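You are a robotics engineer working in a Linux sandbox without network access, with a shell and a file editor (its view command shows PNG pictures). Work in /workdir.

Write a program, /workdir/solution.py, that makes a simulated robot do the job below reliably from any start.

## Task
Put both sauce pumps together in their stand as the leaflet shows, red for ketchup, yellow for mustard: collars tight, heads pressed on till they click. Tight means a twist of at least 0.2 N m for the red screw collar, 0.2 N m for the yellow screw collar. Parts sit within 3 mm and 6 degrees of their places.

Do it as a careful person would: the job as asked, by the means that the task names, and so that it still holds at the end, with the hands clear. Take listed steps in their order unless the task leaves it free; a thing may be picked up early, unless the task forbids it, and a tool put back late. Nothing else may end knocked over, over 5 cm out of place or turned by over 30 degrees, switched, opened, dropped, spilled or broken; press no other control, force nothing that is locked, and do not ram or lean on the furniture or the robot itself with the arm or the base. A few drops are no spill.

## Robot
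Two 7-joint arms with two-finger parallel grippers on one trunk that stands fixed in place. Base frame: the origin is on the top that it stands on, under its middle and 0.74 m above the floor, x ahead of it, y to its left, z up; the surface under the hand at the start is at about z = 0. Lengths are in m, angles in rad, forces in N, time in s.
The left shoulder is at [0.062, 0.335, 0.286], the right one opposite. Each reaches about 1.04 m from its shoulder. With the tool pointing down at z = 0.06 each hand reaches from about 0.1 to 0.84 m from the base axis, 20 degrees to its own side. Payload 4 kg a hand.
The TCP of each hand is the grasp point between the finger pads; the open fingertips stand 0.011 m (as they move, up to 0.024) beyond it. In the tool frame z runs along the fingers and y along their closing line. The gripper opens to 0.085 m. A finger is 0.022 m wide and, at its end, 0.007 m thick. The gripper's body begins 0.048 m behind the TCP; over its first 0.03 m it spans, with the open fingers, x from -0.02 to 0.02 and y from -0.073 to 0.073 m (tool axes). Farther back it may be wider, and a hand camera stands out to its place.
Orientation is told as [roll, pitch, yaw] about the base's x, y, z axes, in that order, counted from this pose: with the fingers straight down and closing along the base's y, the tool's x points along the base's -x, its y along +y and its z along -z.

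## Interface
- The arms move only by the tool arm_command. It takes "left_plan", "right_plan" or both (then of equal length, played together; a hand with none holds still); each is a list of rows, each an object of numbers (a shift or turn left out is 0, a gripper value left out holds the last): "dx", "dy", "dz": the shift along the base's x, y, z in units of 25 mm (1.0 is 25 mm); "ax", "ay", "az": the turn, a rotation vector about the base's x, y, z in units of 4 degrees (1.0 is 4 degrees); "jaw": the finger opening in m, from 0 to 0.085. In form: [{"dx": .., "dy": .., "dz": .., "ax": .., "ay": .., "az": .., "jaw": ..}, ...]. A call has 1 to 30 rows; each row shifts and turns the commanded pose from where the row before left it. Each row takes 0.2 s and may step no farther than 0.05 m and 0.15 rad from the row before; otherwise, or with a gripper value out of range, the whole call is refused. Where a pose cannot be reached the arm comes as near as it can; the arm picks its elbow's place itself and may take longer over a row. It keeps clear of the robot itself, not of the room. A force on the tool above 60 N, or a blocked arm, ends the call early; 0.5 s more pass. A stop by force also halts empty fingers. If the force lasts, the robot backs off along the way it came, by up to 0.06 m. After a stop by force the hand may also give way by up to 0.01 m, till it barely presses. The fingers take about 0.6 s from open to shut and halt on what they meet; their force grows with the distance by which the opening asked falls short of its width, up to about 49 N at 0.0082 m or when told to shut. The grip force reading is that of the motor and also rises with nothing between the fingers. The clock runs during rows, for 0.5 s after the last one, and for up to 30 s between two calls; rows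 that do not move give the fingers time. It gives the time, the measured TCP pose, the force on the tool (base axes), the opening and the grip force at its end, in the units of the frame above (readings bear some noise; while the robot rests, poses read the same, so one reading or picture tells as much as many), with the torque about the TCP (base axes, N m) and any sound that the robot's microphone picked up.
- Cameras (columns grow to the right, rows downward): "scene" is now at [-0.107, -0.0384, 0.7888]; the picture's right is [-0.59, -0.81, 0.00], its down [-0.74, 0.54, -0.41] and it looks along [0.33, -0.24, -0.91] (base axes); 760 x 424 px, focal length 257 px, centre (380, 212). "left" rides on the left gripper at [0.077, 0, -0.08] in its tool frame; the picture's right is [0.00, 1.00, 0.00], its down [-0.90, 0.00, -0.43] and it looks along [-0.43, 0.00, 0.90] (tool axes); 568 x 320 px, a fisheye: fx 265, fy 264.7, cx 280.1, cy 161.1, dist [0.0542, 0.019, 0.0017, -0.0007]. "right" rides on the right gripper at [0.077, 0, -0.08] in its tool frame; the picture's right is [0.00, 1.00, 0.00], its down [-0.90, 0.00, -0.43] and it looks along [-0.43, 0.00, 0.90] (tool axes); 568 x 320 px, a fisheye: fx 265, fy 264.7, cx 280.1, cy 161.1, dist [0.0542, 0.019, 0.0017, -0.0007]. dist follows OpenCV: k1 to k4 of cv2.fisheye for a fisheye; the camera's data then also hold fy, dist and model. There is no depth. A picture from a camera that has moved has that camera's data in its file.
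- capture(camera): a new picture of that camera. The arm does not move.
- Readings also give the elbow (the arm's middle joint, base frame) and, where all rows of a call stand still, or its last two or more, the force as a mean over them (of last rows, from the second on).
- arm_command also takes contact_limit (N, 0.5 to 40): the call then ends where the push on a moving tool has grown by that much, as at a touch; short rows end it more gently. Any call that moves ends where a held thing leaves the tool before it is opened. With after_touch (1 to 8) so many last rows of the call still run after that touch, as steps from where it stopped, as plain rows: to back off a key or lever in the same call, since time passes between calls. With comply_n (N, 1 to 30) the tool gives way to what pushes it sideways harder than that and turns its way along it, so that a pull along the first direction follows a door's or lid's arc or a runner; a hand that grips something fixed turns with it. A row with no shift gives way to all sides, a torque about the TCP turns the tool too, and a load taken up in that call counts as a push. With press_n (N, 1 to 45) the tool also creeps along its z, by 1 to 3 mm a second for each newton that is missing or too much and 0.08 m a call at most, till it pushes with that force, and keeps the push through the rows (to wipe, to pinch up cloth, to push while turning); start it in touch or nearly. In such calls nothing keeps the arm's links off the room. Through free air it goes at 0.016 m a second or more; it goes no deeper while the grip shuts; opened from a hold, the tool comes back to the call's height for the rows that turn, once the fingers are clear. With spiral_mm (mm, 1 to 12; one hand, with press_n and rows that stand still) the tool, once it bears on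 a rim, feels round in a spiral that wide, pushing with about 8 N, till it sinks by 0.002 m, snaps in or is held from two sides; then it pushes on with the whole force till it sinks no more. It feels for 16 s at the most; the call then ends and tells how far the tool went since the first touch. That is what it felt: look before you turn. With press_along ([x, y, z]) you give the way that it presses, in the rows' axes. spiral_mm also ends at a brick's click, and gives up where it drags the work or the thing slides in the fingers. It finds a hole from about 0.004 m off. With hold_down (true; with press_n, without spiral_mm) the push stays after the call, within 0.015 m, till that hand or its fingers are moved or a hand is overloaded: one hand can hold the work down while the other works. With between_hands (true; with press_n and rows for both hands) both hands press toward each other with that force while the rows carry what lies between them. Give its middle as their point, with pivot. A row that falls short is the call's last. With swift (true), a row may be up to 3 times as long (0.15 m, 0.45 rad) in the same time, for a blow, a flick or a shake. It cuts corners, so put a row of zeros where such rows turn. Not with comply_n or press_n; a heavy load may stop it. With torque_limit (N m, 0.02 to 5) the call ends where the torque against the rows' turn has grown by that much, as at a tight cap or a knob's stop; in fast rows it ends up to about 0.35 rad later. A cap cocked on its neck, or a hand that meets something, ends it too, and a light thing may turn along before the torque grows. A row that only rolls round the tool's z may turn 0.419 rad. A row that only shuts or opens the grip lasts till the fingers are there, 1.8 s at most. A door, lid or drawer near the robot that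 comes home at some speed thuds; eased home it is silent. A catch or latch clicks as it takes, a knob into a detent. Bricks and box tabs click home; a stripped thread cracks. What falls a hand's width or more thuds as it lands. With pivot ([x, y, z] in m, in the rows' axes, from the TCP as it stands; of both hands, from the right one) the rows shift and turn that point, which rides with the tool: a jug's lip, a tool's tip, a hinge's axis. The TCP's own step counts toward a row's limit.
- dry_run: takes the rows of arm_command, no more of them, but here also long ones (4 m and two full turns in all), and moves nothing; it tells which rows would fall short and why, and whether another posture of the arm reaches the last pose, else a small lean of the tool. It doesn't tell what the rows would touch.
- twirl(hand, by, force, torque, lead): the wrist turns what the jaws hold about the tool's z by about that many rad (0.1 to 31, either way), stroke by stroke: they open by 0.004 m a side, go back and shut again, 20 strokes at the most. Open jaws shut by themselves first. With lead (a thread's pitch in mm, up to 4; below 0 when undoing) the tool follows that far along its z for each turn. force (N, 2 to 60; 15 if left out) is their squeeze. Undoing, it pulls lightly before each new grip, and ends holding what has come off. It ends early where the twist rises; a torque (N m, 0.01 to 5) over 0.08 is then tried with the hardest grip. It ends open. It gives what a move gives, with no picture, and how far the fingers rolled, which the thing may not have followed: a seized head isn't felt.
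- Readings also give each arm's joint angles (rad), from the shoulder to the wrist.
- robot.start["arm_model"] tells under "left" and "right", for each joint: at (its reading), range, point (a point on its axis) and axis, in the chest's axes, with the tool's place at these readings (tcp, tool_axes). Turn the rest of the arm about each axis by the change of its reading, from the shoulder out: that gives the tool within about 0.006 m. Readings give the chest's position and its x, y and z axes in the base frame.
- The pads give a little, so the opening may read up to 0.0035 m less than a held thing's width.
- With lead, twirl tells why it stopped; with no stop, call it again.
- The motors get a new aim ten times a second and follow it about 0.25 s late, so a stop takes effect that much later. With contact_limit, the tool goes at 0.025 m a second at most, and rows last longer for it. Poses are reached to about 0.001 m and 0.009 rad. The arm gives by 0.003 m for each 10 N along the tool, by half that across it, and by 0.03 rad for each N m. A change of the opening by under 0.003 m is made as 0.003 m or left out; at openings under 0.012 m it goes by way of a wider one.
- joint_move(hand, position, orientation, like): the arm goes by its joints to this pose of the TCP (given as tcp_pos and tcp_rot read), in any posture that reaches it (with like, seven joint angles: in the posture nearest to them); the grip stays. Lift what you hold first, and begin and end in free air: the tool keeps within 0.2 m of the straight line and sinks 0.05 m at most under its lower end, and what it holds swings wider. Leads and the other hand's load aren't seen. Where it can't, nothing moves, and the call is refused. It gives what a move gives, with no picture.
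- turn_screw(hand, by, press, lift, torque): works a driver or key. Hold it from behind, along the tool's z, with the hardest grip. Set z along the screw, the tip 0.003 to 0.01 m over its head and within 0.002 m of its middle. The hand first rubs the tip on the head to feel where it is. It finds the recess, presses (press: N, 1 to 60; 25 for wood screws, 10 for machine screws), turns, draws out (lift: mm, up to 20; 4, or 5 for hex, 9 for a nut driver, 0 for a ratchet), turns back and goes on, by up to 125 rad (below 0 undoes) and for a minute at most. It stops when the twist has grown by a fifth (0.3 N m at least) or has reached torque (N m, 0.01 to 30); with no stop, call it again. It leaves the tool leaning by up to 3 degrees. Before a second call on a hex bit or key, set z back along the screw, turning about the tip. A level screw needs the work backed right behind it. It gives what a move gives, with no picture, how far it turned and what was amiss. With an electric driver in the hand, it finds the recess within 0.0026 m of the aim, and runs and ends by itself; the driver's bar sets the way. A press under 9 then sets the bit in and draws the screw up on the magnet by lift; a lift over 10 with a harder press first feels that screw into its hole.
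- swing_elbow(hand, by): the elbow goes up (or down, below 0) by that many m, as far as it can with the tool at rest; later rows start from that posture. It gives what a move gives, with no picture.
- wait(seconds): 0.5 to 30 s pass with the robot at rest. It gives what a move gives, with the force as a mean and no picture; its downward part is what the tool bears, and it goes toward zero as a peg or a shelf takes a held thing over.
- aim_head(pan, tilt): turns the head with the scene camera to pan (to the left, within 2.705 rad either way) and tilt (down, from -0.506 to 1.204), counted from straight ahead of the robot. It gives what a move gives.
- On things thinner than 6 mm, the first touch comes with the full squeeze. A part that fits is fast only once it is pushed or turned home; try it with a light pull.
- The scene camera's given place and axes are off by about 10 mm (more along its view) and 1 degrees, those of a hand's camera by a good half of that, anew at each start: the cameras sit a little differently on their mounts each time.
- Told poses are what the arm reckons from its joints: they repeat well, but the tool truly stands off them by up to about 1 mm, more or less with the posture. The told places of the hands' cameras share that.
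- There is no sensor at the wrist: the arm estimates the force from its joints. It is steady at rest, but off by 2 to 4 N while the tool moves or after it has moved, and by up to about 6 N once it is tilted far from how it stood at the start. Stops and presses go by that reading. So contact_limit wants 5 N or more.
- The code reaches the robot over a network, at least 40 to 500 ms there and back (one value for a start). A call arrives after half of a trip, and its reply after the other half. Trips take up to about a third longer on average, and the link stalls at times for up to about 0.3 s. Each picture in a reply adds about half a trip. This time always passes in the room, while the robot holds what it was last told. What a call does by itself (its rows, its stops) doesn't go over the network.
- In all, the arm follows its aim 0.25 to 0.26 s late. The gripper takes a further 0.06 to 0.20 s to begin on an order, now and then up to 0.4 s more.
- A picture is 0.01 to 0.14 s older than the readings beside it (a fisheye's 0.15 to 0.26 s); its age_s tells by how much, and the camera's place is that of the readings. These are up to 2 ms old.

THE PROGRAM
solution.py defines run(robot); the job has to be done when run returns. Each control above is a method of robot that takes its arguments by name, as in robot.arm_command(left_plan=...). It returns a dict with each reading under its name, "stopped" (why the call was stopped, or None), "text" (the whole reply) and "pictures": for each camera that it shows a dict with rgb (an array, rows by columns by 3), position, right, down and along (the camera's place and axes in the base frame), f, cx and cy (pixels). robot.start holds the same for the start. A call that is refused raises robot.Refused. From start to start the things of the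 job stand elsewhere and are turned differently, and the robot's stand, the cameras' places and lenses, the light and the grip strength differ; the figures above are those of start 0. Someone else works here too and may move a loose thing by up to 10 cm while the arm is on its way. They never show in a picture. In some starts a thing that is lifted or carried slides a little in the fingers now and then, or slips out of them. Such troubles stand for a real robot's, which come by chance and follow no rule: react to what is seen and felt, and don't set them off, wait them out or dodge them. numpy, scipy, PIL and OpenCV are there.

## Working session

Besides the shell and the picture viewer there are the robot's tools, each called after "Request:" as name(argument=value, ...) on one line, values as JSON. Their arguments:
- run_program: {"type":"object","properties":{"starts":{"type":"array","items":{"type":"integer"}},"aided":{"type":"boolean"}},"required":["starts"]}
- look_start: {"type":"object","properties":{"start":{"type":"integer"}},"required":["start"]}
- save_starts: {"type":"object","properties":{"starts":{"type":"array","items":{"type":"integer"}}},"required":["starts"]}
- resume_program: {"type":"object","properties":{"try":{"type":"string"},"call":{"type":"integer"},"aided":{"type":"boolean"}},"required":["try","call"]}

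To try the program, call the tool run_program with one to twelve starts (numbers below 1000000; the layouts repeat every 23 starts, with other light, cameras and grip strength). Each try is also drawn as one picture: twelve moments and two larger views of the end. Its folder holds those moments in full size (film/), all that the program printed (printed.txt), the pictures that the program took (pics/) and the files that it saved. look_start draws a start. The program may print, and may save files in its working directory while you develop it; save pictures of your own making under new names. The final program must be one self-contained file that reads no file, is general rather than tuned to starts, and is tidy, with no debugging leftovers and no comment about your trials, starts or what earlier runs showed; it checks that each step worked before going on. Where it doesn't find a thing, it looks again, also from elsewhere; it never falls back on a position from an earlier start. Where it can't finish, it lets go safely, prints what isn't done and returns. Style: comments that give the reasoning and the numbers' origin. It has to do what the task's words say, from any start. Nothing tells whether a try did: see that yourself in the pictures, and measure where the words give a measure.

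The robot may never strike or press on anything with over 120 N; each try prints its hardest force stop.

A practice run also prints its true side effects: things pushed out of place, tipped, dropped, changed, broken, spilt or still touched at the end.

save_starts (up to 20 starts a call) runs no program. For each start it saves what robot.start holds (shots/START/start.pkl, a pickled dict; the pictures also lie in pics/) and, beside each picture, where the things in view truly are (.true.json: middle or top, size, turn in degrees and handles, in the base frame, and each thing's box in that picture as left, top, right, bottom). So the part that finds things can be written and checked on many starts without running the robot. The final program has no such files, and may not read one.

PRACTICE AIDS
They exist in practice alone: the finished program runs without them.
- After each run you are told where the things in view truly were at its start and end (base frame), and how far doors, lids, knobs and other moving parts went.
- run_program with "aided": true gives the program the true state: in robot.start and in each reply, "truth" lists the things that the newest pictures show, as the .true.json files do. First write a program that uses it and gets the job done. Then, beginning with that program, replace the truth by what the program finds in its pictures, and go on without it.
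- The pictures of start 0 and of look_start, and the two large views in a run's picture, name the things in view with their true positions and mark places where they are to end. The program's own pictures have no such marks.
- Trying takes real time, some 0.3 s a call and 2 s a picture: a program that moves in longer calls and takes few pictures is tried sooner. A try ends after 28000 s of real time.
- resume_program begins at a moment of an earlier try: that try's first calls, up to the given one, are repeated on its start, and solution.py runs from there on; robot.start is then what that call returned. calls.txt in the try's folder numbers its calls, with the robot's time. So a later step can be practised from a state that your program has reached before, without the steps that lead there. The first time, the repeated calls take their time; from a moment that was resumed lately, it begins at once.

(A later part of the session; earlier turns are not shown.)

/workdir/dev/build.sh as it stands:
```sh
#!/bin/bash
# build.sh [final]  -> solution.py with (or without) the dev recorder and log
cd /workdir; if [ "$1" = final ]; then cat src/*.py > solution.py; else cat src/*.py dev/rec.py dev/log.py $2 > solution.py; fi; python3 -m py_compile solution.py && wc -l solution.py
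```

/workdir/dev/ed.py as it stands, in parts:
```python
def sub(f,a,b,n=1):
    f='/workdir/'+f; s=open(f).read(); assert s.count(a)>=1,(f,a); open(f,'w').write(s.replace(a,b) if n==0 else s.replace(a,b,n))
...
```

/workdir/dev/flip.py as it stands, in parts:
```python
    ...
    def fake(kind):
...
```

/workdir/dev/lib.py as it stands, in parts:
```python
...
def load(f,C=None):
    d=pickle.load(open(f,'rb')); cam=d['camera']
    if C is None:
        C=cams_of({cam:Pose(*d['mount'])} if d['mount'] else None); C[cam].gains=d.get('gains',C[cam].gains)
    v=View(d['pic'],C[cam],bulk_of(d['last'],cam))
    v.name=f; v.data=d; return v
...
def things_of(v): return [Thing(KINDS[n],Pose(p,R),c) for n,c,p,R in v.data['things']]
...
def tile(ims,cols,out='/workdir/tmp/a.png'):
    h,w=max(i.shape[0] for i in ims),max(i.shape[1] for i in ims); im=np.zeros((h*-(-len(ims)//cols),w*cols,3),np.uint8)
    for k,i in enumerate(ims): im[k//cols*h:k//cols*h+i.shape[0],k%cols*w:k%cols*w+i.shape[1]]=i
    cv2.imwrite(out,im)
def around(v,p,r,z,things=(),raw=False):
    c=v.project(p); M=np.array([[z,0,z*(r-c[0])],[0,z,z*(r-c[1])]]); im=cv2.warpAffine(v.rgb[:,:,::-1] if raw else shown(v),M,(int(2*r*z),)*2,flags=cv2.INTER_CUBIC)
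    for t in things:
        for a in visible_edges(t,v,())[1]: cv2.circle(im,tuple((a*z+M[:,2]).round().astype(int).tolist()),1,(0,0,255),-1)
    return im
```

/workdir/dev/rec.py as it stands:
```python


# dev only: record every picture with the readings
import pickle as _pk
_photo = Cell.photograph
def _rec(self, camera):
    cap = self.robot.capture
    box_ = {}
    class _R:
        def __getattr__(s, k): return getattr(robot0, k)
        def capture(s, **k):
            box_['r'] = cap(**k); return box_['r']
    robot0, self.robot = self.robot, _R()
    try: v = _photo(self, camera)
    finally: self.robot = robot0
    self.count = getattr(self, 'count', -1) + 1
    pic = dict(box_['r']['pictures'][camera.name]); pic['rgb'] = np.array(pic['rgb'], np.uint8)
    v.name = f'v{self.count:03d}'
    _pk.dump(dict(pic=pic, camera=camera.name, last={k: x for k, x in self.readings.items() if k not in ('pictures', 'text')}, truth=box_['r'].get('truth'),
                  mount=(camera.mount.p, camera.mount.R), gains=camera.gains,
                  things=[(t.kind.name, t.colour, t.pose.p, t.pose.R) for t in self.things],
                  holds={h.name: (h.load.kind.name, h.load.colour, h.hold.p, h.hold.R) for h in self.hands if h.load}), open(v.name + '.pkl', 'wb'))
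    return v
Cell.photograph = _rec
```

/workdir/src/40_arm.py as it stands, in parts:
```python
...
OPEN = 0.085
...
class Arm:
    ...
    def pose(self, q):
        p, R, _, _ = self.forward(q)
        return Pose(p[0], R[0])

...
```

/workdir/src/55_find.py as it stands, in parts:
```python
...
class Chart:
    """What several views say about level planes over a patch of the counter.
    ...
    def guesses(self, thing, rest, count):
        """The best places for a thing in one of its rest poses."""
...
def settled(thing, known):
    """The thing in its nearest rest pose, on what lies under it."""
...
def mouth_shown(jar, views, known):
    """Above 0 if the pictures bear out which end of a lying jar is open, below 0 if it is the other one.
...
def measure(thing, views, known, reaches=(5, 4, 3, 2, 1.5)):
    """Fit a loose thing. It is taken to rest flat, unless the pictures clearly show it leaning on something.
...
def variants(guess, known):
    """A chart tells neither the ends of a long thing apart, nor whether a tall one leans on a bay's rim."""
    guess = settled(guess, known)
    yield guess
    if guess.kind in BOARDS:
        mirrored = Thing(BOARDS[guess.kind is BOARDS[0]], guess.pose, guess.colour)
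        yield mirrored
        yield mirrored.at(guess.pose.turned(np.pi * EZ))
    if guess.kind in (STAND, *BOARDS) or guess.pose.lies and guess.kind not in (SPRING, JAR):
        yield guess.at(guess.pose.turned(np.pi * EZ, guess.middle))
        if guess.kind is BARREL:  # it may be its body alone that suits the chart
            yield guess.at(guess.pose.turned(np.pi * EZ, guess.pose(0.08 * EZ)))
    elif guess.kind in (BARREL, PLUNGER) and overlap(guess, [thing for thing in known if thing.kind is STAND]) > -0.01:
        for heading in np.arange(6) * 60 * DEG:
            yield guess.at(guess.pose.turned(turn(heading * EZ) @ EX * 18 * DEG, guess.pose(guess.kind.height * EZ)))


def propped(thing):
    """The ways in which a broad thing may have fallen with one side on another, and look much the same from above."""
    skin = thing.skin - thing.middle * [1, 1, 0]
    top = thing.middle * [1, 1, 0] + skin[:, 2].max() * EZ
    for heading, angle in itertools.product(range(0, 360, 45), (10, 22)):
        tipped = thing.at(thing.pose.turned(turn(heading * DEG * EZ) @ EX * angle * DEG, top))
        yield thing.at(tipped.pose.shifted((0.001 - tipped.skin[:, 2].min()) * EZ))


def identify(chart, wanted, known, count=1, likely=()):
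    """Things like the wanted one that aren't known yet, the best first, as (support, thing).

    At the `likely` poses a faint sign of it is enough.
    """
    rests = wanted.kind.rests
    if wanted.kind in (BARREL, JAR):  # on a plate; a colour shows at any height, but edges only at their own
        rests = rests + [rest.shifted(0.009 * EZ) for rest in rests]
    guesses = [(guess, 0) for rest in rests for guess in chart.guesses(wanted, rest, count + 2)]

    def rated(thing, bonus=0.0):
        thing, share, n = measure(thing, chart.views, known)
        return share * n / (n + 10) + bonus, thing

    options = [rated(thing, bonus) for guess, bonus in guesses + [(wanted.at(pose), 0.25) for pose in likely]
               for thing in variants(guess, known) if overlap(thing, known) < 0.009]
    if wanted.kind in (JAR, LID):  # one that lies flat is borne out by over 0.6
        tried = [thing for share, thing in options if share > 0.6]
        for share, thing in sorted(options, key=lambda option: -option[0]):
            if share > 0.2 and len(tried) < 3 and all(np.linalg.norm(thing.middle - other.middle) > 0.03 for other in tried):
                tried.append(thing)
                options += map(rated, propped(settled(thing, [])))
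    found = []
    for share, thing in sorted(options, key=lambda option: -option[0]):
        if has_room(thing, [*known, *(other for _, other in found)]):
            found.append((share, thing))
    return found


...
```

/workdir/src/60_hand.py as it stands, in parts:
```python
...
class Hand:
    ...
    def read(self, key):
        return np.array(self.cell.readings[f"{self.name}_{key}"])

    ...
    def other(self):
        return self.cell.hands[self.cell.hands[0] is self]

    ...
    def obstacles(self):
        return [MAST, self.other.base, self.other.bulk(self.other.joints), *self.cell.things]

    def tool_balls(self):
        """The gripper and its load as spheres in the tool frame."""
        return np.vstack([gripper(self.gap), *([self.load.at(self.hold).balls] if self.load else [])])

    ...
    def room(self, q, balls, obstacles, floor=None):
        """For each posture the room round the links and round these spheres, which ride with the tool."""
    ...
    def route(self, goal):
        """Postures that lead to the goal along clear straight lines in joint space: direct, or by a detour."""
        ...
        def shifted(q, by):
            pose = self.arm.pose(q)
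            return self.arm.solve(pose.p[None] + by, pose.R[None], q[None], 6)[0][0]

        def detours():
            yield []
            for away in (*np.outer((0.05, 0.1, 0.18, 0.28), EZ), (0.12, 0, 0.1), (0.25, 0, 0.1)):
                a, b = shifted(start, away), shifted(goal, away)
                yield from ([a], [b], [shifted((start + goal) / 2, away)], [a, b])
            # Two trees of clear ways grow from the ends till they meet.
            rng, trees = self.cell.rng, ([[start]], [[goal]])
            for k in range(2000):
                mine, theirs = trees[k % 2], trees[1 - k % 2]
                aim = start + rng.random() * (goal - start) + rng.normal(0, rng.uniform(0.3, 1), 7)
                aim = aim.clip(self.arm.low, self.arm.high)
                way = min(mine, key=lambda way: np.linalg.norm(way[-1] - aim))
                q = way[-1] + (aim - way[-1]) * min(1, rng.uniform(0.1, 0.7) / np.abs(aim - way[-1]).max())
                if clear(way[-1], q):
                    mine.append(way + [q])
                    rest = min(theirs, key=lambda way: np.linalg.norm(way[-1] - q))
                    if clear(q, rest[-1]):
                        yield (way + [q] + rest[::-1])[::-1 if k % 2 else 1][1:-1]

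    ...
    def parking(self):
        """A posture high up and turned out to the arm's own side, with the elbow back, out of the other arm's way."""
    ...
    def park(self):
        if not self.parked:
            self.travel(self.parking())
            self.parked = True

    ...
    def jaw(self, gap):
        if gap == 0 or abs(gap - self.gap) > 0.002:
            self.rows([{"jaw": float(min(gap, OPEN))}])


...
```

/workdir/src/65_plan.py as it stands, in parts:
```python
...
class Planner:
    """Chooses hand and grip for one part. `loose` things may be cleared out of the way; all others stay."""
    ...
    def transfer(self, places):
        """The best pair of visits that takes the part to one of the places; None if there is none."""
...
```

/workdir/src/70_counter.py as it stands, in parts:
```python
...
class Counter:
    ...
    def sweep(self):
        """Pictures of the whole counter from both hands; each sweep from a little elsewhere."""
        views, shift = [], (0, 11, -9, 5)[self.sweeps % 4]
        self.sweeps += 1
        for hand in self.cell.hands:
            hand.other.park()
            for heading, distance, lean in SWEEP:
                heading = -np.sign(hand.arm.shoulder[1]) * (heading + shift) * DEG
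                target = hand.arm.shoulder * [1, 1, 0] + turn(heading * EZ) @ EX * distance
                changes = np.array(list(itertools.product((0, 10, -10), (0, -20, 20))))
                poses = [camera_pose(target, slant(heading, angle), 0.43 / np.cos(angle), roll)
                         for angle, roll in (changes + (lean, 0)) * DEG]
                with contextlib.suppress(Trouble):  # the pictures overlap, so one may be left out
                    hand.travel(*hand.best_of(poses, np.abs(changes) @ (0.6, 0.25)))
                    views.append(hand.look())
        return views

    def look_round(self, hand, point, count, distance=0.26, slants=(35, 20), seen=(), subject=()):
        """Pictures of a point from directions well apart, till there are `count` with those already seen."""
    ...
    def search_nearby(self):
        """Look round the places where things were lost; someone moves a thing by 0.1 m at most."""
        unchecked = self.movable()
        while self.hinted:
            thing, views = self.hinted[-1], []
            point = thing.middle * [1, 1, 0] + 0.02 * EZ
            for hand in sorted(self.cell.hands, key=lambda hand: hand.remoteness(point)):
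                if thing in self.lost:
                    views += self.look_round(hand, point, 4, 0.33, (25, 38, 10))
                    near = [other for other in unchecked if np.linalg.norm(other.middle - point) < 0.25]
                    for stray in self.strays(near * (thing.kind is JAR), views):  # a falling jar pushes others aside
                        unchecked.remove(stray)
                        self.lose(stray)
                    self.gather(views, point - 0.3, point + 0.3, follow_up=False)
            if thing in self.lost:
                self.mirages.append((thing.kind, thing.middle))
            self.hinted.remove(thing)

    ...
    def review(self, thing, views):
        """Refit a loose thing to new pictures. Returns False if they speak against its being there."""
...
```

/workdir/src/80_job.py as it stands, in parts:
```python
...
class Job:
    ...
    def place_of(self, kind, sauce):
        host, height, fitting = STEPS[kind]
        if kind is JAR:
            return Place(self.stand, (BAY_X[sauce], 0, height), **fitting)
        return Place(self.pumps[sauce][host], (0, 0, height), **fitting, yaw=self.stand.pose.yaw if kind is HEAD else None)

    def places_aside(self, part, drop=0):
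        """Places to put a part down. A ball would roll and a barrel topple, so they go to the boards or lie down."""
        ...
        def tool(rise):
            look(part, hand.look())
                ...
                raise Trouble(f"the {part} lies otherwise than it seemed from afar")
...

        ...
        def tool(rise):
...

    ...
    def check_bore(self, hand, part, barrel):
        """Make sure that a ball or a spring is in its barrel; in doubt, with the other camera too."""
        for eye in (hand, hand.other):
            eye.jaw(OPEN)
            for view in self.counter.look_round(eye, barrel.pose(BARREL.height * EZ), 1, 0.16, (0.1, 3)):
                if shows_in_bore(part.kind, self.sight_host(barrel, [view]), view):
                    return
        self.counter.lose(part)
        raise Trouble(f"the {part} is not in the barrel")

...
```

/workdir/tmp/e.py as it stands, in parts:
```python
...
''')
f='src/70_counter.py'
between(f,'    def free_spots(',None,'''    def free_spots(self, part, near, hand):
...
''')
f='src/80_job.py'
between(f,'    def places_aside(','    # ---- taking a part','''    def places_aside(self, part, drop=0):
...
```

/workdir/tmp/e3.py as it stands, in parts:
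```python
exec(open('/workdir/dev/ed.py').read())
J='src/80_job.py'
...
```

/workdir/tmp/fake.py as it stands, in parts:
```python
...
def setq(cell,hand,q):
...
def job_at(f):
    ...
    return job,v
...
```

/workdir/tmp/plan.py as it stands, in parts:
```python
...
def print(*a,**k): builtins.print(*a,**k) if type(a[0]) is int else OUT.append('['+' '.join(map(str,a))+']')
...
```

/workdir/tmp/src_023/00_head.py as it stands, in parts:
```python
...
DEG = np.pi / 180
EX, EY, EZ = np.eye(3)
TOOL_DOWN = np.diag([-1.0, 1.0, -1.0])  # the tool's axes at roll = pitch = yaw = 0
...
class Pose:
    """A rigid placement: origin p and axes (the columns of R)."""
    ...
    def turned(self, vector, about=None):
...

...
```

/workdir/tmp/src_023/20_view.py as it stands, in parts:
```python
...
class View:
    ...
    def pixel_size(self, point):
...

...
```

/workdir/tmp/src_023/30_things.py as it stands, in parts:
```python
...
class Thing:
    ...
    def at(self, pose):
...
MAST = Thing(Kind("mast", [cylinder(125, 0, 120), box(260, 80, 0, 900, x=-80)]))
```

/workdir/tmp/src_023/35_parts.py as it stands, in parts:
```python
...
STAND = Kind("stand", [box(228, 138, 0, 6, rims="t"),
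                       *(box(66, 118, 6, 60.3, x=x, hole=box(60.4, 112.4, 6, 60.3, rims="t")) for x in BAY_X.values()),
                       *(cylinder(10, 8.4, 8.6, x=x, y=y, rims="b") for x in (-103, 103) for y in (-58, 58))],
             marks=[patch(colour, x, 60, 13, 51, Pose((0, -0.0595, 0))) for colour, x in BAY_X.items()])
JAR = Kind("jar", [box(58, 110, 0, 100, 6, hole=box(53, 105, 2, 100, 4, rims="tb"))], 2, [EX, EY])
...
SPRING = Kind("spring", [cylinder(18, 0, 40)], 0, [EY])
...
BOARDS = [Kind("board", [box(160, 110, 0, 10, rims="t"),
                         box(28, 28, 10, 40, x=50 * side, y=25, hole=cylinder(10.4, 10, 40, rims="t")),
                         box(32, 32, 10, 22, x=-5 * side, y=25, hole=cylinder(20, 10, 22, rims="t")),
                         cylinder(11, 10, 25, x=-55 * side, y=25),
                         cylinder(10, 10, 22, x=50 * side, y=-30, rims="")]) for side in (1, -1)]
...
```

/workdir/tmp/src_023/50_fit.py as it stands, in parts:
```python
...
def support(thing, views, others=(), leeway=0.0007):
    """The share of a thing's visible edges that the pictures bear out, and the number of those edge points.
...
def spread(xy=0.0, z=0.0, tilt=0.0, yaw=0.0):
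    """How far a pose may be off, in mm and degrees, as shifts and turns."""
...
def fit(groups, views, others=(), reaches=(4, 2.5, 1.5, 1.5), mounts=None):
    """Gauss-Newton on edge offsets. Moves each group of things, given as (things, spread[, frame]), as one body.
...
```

```bash
cd /workdir && cat > tmp/m4.py <<'E'
exec(open('/workdir/tmp/fake.py').read())
ims=[]
for run,a,b,c in [('026_start177',44,48,[.322,.189,.042]),('026_start184',48,52,[.194,-.186,.036]),('023_start169',33,37,[.209,.045,.038])]:
    vs=[load(f'runs/{run}/v{n:03d}.pkl') for n in range(a,b)]; c=np.array(c)
    known=[MAST,*[t for t in things_of(vs[0]) if not(t.kind is JAR and t.pose.lies)]]
    chart=Chart(vs,c-.28,c+.32,known)
    g=min(chart.guesses(Thing(JAR),JAR.rests[1].shifted(.009*EZ),4),key=lambda g:np.linalg.norm(g.middle-c))
    m=measure(settled(g,known),vs,known); print(run,f'{m[1]:.2f}',(1000*(m[0].middle-c)).round())
    R=[]
    for p in propped(settled(m[0],[])):
        t=p.at(p.pose); fit([([t],spread(5,2,8,8))],vs,known,(5,4,3,2,1.5)); s1=support(t,vs,known)[0]
        u=p.at(p.pose); fit([([u],spread(5,5,8,8))],vs,known,(12,9,6,4,3,2,1.5)); s2=support(u,vs,known)[0]
        R.append((s2,u)); print('  ',(1000*(p.middle-c)).round(),f'{s1:.2f} {s2:.2f}',(1000*(u.middle-c)).round(),u.pose.R[2].round(2),f'{mouth_shown(u,vs,known):.2f}')
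    u=max(R,key=lambda r:r[0])[1]
    for v in vs: r=0.1/v.pixel_size(c); ims.append(around(v,c,r,160/r,[u]))
tile(ims,4)
E
python tmp/m4.py
```

```text
026_start177 0.27 [ -3.  -1. -13.]
   [-3.  4. -1.] 0.25 0.27 [ 0.  1. -0.] [-0.98  0.15  0.16] -0.03
   [-3. 10. 11.] 0.34 0.37 [-2.  5.  9.] [-0.9   0.36  0.23] -0.04
   [-6.  3. -3.] 0.41 0.41 [-5.  0. -2.] [-0.98  0.18  0.01] 0.06
   [-10.   7.   8.] 0.33 0.35 [-7.  2.  8.] [-0.93  0.38  0.02] 0.08
   [-8. -1. -1.] 0.40 0.40 [-5.  0. -2.] [-0.98  0.18  0.01] 0.06
   [-14.  -1.  11.] 0.12 0.44 [-6.  1.  3.] [-0.96  0.27  0.01] 0.03
   [-6. -4. -2.] 0.36 0.44 [-3. -3. -3.] [-0.95  0.31  0.02] 0.08
   [-10.  -9.   8.] 0.13 0.41 [-5.  0. -2.] [-0.98  0.18  0.01] 0.06
   [-3. -6. -1.] 0.32 0.47 [-2. -5. -0.] [-0.97  0.26  0.02] 0.07
   [ -3. -12.  11.] 0.27 0.32 [-2. -7.  7.] [-1.   -0.08  0.  ] 0.05
   [ 1. -4. -3.] 0.33 0.48 [-1. -6.  0.] [-0.97  0.25  0.02] 0.07
   [ 5. -9.  8.] 0.25 0.24 [ 3. -2.  2.] [-0.99 -0.03  0.16] -0.03
   [ 2. -1. -1.] 0.28 0.33 [ 3. -1. -1.] [-0.97  0.18  0.15] -0.03
   [ 8. -1. 11.] 0.24 0.29 [ 4. -2.  2.] [-0.98  0.04  0.19] -0.05
   [ 1.  3. -2.] 0.29 0.33 [ 3.  1. -0.] [-0.97  0.16  0.16] -0.04
   [5. 7. 8.] 0.30 0.33 [1. 2. 4.] [-0.95  0.21  0.23] -0.06
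026_start184 0.38 [1. 3. 1.]
   [1. 8. 3.] 0.38 0.39 [1. 4. 2.] [ 1.   -0.02  0.06] 0.26
   [ 1. 14. 14.] 0.18 0.31 [3. 7. 8.] [ 0.99 -0.11  0.06] 0.24
   [-3.  7.  4.] 0.36 0.39 [1. 3. 2.] [ 1.   -0.02  0.06] 0.27
   [-7. 11. 17.] 0.20 0.25 [-3.  6. 11.] [ 0.99 -0.14 -0.09] 0.39
   [-4.  3.  4.] 0.27 0.38 [1. 3. 1.] [ 1.   -0.03  0.05] 0.28
   [-10.   3.  14.] 0.19 0.21 [-8.  6. 15.] [ 0.98  0.01 -0.21] 0.30
   [-3. -0.  5.] 0.28 0.38 [0. 3. 1.] [ 1.   -0.02  0.06] 0.28
   [-7. -5. 17.] 0.23 0.26 [-7. -8. 14.] [ 0.95  0.02 -0.32] 0.30
   [ 1. -2.  3.] 0.28 0.38 [0. 3. 1.] [ 1.   -0.03  0.05] 0.28
   [ 1. -8. 14.] 0.22 0.26 [ 0. -8.  7.] [ 0.99  0.09 -0.06] 0.39
   [ 4. -0.  4.] 0.39 0.37 [1. 3. 1.] [ 1.   -0.03  0.05] 0.27
   [ 8. -5. 17.] 0.16 0.24 [ 6. -7.  8.] [0.99 0.15 0.06] 0.27
   [6. 3. 4.] 0.38 0.39 [1. 3. 1.] [ 1.   -0.02  0.06] 0.27
   [12.  3. 14.] 0.15 0.19 [ 5. -0.  1.] [ 0.99 -0.01  0.13] 0.17
   [4. 7. 5.] 0.37 0.39 [1. 4. 2.] [ 1.   -0.01  0.07] 0.26
   [ 8. 11. 17.] 0.20 0.25 [ 5.  9. 13.] [ 0.98 -0.16  0.09] -0.05
023_start169 0.71 [-3.  0.  1.]
   [-3.  5.  3.] 0.70 0.70 [-3.  0.  1.] [ 0.97  0.02 -0.25] 0.00
   [-3. 11. 16.] 0.14 0.18 [-7.  3. 19.] [ 0.93  0.26 -0.26] 0.00
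   [-7.  4. -0.] 0.35 0.70 [-3.  0.  1.] [ 0.97  0.01 -0.25] 0.00
   [-11.   8.   9.] 0.10 0.26 [-7.  1. 13.] [ 0.93  0.33 -0.18] -0.30
   [-8.  0.  3.] 0.21 0.69 [-3.  0.  1.] [ 0.97  0.01 -0.25] 0.00
   [-14.   0.  16.] 0.09 0.14 [-7.  3.  8.] [0.96 0.2  0.19] -0.47
   [-7. -3.  1.] 0.25 0.70 [-3.  0.  1.] [ 0.97  0.01 -0.25] 0.00
   [-11.  -7.  10.] 0.14 0.70 [-3.  0.  1.] [ 0.97  0.01 -0.25] 0.00
   [-3. -5.  3.] 0.55 0.71 [-3.  0.  1.] [ 0.97  0.01 -0.25] 0.00
   [ -3. -11.  16.] 0.11 0.70 [-3.  0.  1.] [ 0.97  0.01 -0.24] 0.00
   [ 0. -3. -0.] 0.35 0.71 [-3.  0.  1.] [ 0.97  0.01 -0.25] 0.00
   [ 5. -7.  9.] 0.18 0.71 [-3.  0.  1.] [ 0.97  0.01 -0.25] 0.00
   [2. 0. 3.] 0.69 0.70 [-3.  0.  1.] [ 0.97  0.01 -0.25] 0.00
   [ 8.  0. 16.] 0.27 0.70 [-3.  1.  1.] [ 0.96  0.02 -0.27] 0.00
   [0. 4. 1.] 0.70 0.70 [-3.  0.  1.] [ 0.97  0.01 -0.25] 0.00
   [ 5.  8. 10.] 0.33 0.71 [-3.  1.  1.] [ 0.97  0.02 -0.26] 0.00
```

View /workdir/tmp/a.png

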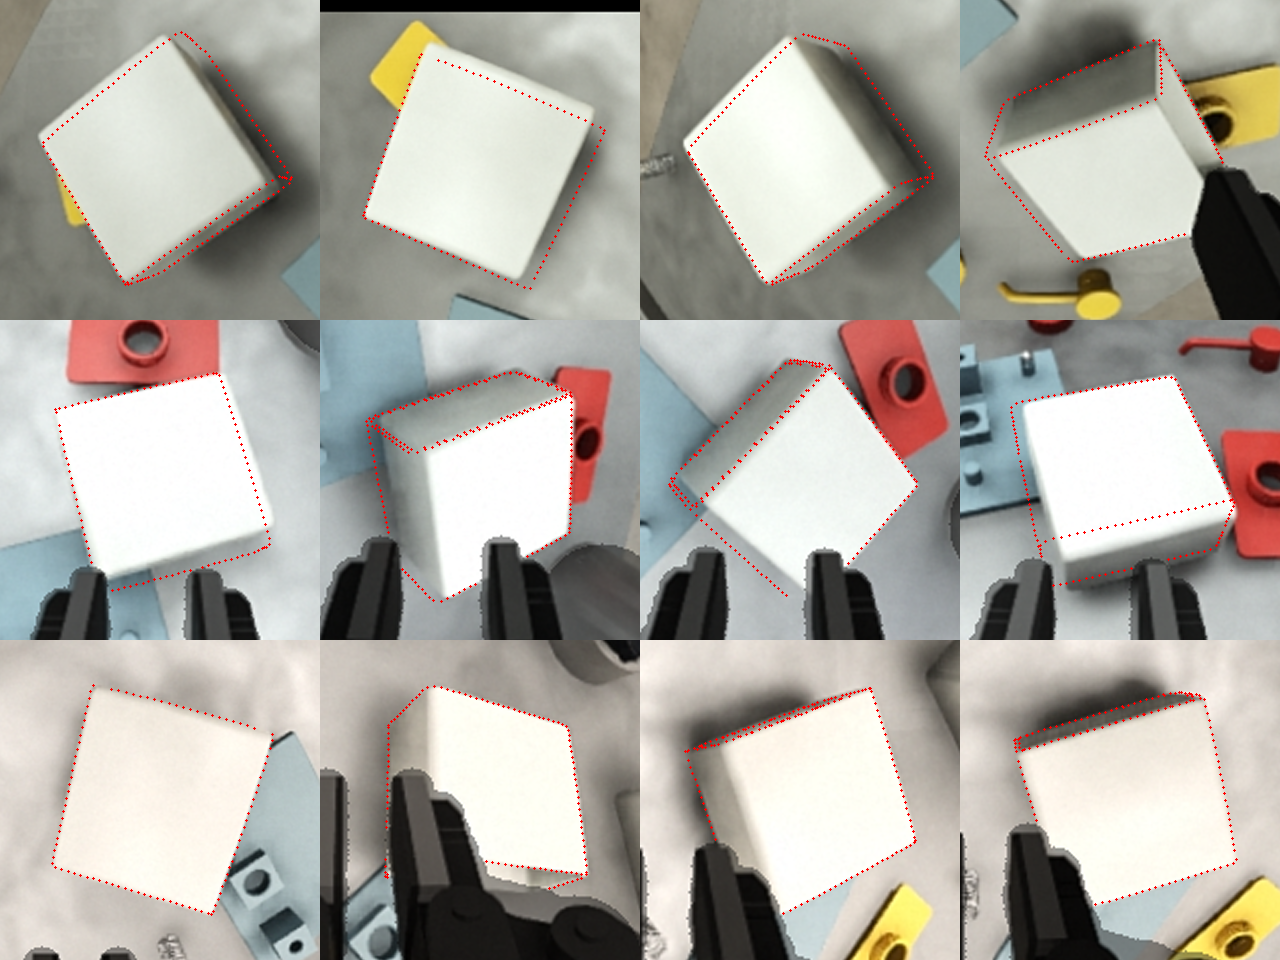

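```bash
cd /workdir && cat > tmp/e1.py <<'E'
exec(open('/workdir/dev/ed.py').read())
sub('src/55_find.py','''    if guess.kind in (STAND, *BOARDS) or guess.pose.lies and guess.kind not in (SPRING, JAR):''','''    if guess.kind is JAR and abs(guess.pose.R[2, 0]) > 0.8:  # its broad side is nearly square
        yield from (guess.at(guess.pose.turned(angle * DEG * EZ, guess.middle)) for angle in (90, 180, 270))
    elif guess.kind in (STAND, *BOARDS) or guess.pose.lies and guess.kind is not SPRING:''')
sub('src/55_find.py','''                options += map(rated, propped(settled(thing, [])))''','''                options += [rated(leaning) for flat in variants(thing, []) for leaning in propped(flat)]''')
sub('src/55_find.py','''    for heading, angle in itertools.product(range(0, 360, 45), (10, 22)):''','''    for heading, angle in itertools.product(range(0, 360, 60), (9, 20)):''')
sub('src/70_counter.py','''        hand.other.park()
        views, hiding =''','''        hand.other.park()
        if not hand.load:
            hand.jaw(OPEN)
        views, hiding =''')
sub('src/80_job.py','''            eye.jaw(OPEN)
''','')
sub('src/70_counter.py','''            if thing in self.lost:
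                self.mirages.append((thing.kind, thing.middle))
''','''                    if thing not in self.lost and thing.kind is JAR and thing.pose.lies:  # its mouth shows only aslant
                        self.review(thing, views + self.look_round(hand, thing.middle, 3, 0.28, (45, 30)))
            if thing in self.lost:
                self.mirages.append((thing.kind, thing.middle))
''')
E
python tmp/e1.py;dev/par.sh tmp/m3.py "range(16)"
```

```text
023_start169 33 37 5s | jar 0.76 
023_start169 33 41 26s | jar 0.66 
026_start180 32 36 21s | jar 0.83 [-1. -0. -1.] 91/92 | barrel 0.37 [ -81. -119.  -38.] 86/0 | yellow plunger 0.82 [-0. -1. -0.] 94/94
026_start177 44 48 28s | jar 0.77 [-1.  1. -1.] 73/73 | yellow lid 0.79 [ 2. -1. -1.] 4/0
026_start184 40 44 5s | jar 0.79 [-0. -1. -0.] 88/90
026_start181 36 40 13s | jar 0.63 [ 0.  1. -2.] 90/90
026_start182 28 32 9s | jar 0.65 [-1. -1. -1.] 88/88
026_start178 36 40 6s | jar 0.78 [ 0.  0. -0.] 90/90
026_start183 34 38 10s | jar 0.70 [-1. -0. -0.] 0/0 | red collar 0.73 [-2.  0. -0.] 0/0 | spring 0.51 [-3. -0. -0.] 0/0
026_start180 32 40 29s | jar 0.80 [-1.  0. -1.] 91/92 | barrel LOST [ 39. -89.  40.] 0/89 | yellow plunger 0.79 [-1. -1. -0.] 94/94
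026_start177 44 52 50s | jar 0.68 [-0.  1. -1.] 74/73 | yellow lid 0.73 [ 1.  1. -0.] 0/0
026_start184 48 52 6s | jar 0.72 [-0. -1. -0.] 89/90
026_start181 43 47 8s | jar 0.61 [-1.  0. -2.] 83/83
026_start173 42 46 7s | jar 0.68 [-0. -1. -0.] 90/90
026_start183 55 59 14s | jar 0.58 [ 0. -0.  0.] 90/90
026_start173 34 38 8s | jar 0.84 [-1. -2. -0.] 0/0
```

```bash
cd /workdir; cat > tmp/m5.py <<'E'
exec(open('/workdir/tmp/fake.py').read())
for f in ('runs/026_start181/v085.pkl','runs/026_start184/v056.pkl'):
    job,v=job_at(f); cell=job.cell
    jar=[t for t in cell.things if t.kind is JAR and t.pose.lies][0]
    for flip in (0,1):
        if flip: jar.pose=jar.pose@Pose(.1*EZ,TOOL_DOWN)
        for sb in (0,2):
            cell.setbacks=sb
            L,R=cell.hands
            if '181' in f: setq(cell,L,L.parking()); L.parked=True
            for h in cell.hands: cell.readings[h.name+'_finger_gap']=.085
            pl=Planner(cell,jar,job.loose); plan=pl.transfer([job.place_of(JAR,'red')]) or pl.transfer(job.places_aside(jar))
            if not plan: print(f,flip,'no plan'); continue
            take=plan[0]; h=take.hand
            if not h.other.parked: setq(cell,h.other,h.other.parking())
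            t0=time.time()
            try: legs=len(h.route(take.posture))
            except Trouble as e: legs=None
            print(f[-12:],flip,sb,h.name,'legs',legs,f'{time.time()-t0:.0f}s','room',h.room(np.array([h.joints,take.posture]),h.tool_balls(),h.obstacles()),'from',h.joints,'to',take.posture,take.top.p,take.tool.axis,flush=True)
E
python tmp/m5.py
```

```text
181/v085.pkl 0 0 right legs 7 4s room [0.06  0.016] from [-0.166 -0.175  0.644  1.67   0.188  1.098 -1.738] to [-1.908 -0.786  2.707  1.478  0.845  1.608  0.556] [0.255 0.071 0.188] [ 0.554 -0.44  -0.707]
181/v085.pkl 0 2 right legs 4 7s room [0.06  0.016] from [-0.166 -0.175  0.644  1.67   0.188  1.098 -1.738] to [-1.908 -0.786  2.707  1.478  0.845  1.608  0.556] [0.255 0.071 0.188] [ 0.554 -0.44  -0.707]
181/v085.pkl 1 0 right legs 2 0s room [0.06  0.037] from [-0.166 -0.175  0.644  1.67   0.188  1.098 -1.738] to [ 0.241  0.397 -0.077  1.901 -0.434  1.186 -0.753] [ 0.318 -0.116  0.198] [-0.391  0.311 -0.866]
181/v085.pkl 1 2 right legs 2 0s room [0.06  0.037] from [-0.166 -0.175  0.644  1.67   0.188  1.098 -1.738] to [ 0.241  0.397 -0.077  1.901 -0.434  1.186 -0.753] [ 0.318 -0.116  0.198] [-0.391  0.311 -0.866]
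184/v056.pkl 0 0 right legs 1 0s room [0.053 0.028] from [ 1.831 -0.716  2.286  2.262 -0.316  1.084  2.599] to [-0.379  0.528  0.358  2.244 -0.672  1.464  0.057] [ 0.268 -0.265  0.206] [-0.177  0.846 -0.503]
184/v056.pkl 0 2 right legs 1 0s room [0.053 0.057] from [ 1.831 -0.716  2.286  2.262 -0.316  1.084  2.599] to [ 1.907 -0.648  2.417  2.256 -0.379  1.138  2.705] [ 0.268 -0.265  0.202] [-0.177  0.846 -0.503]
184/v056.pkl 1 0 right legs None 9s room [0.053 0.035] from [ 1.831 -0.716  2.286  2.262 -0.316  1.084  2.599] to [-1.958 -0.817  2.761  1.651 -2.562 -1.805 -0.036] [ 0.213 -0.08   0.197] [ 0.321 -0.813 -0.486]
184/v056.pkl 1 2 right legs 9 5s room [0.053 0.035] from [ 1.831 -0.716  2.286  2.262 -0.316  1.084  2.599] to [-1.958 -0.812  2.761  1.65  -2.564 -1.811 -0.033] [ 0.213 -0.08   0.2  ] [ 0.321 -0.813 -0.486]
```

```bash
cd /workdir && sed -i 's/for k in range(2000):/for k in range(5000):/' src/60_hand.py && dev/build.sh dev && cp -r src tmp/src_027
```

```text
2661 solution.py
```

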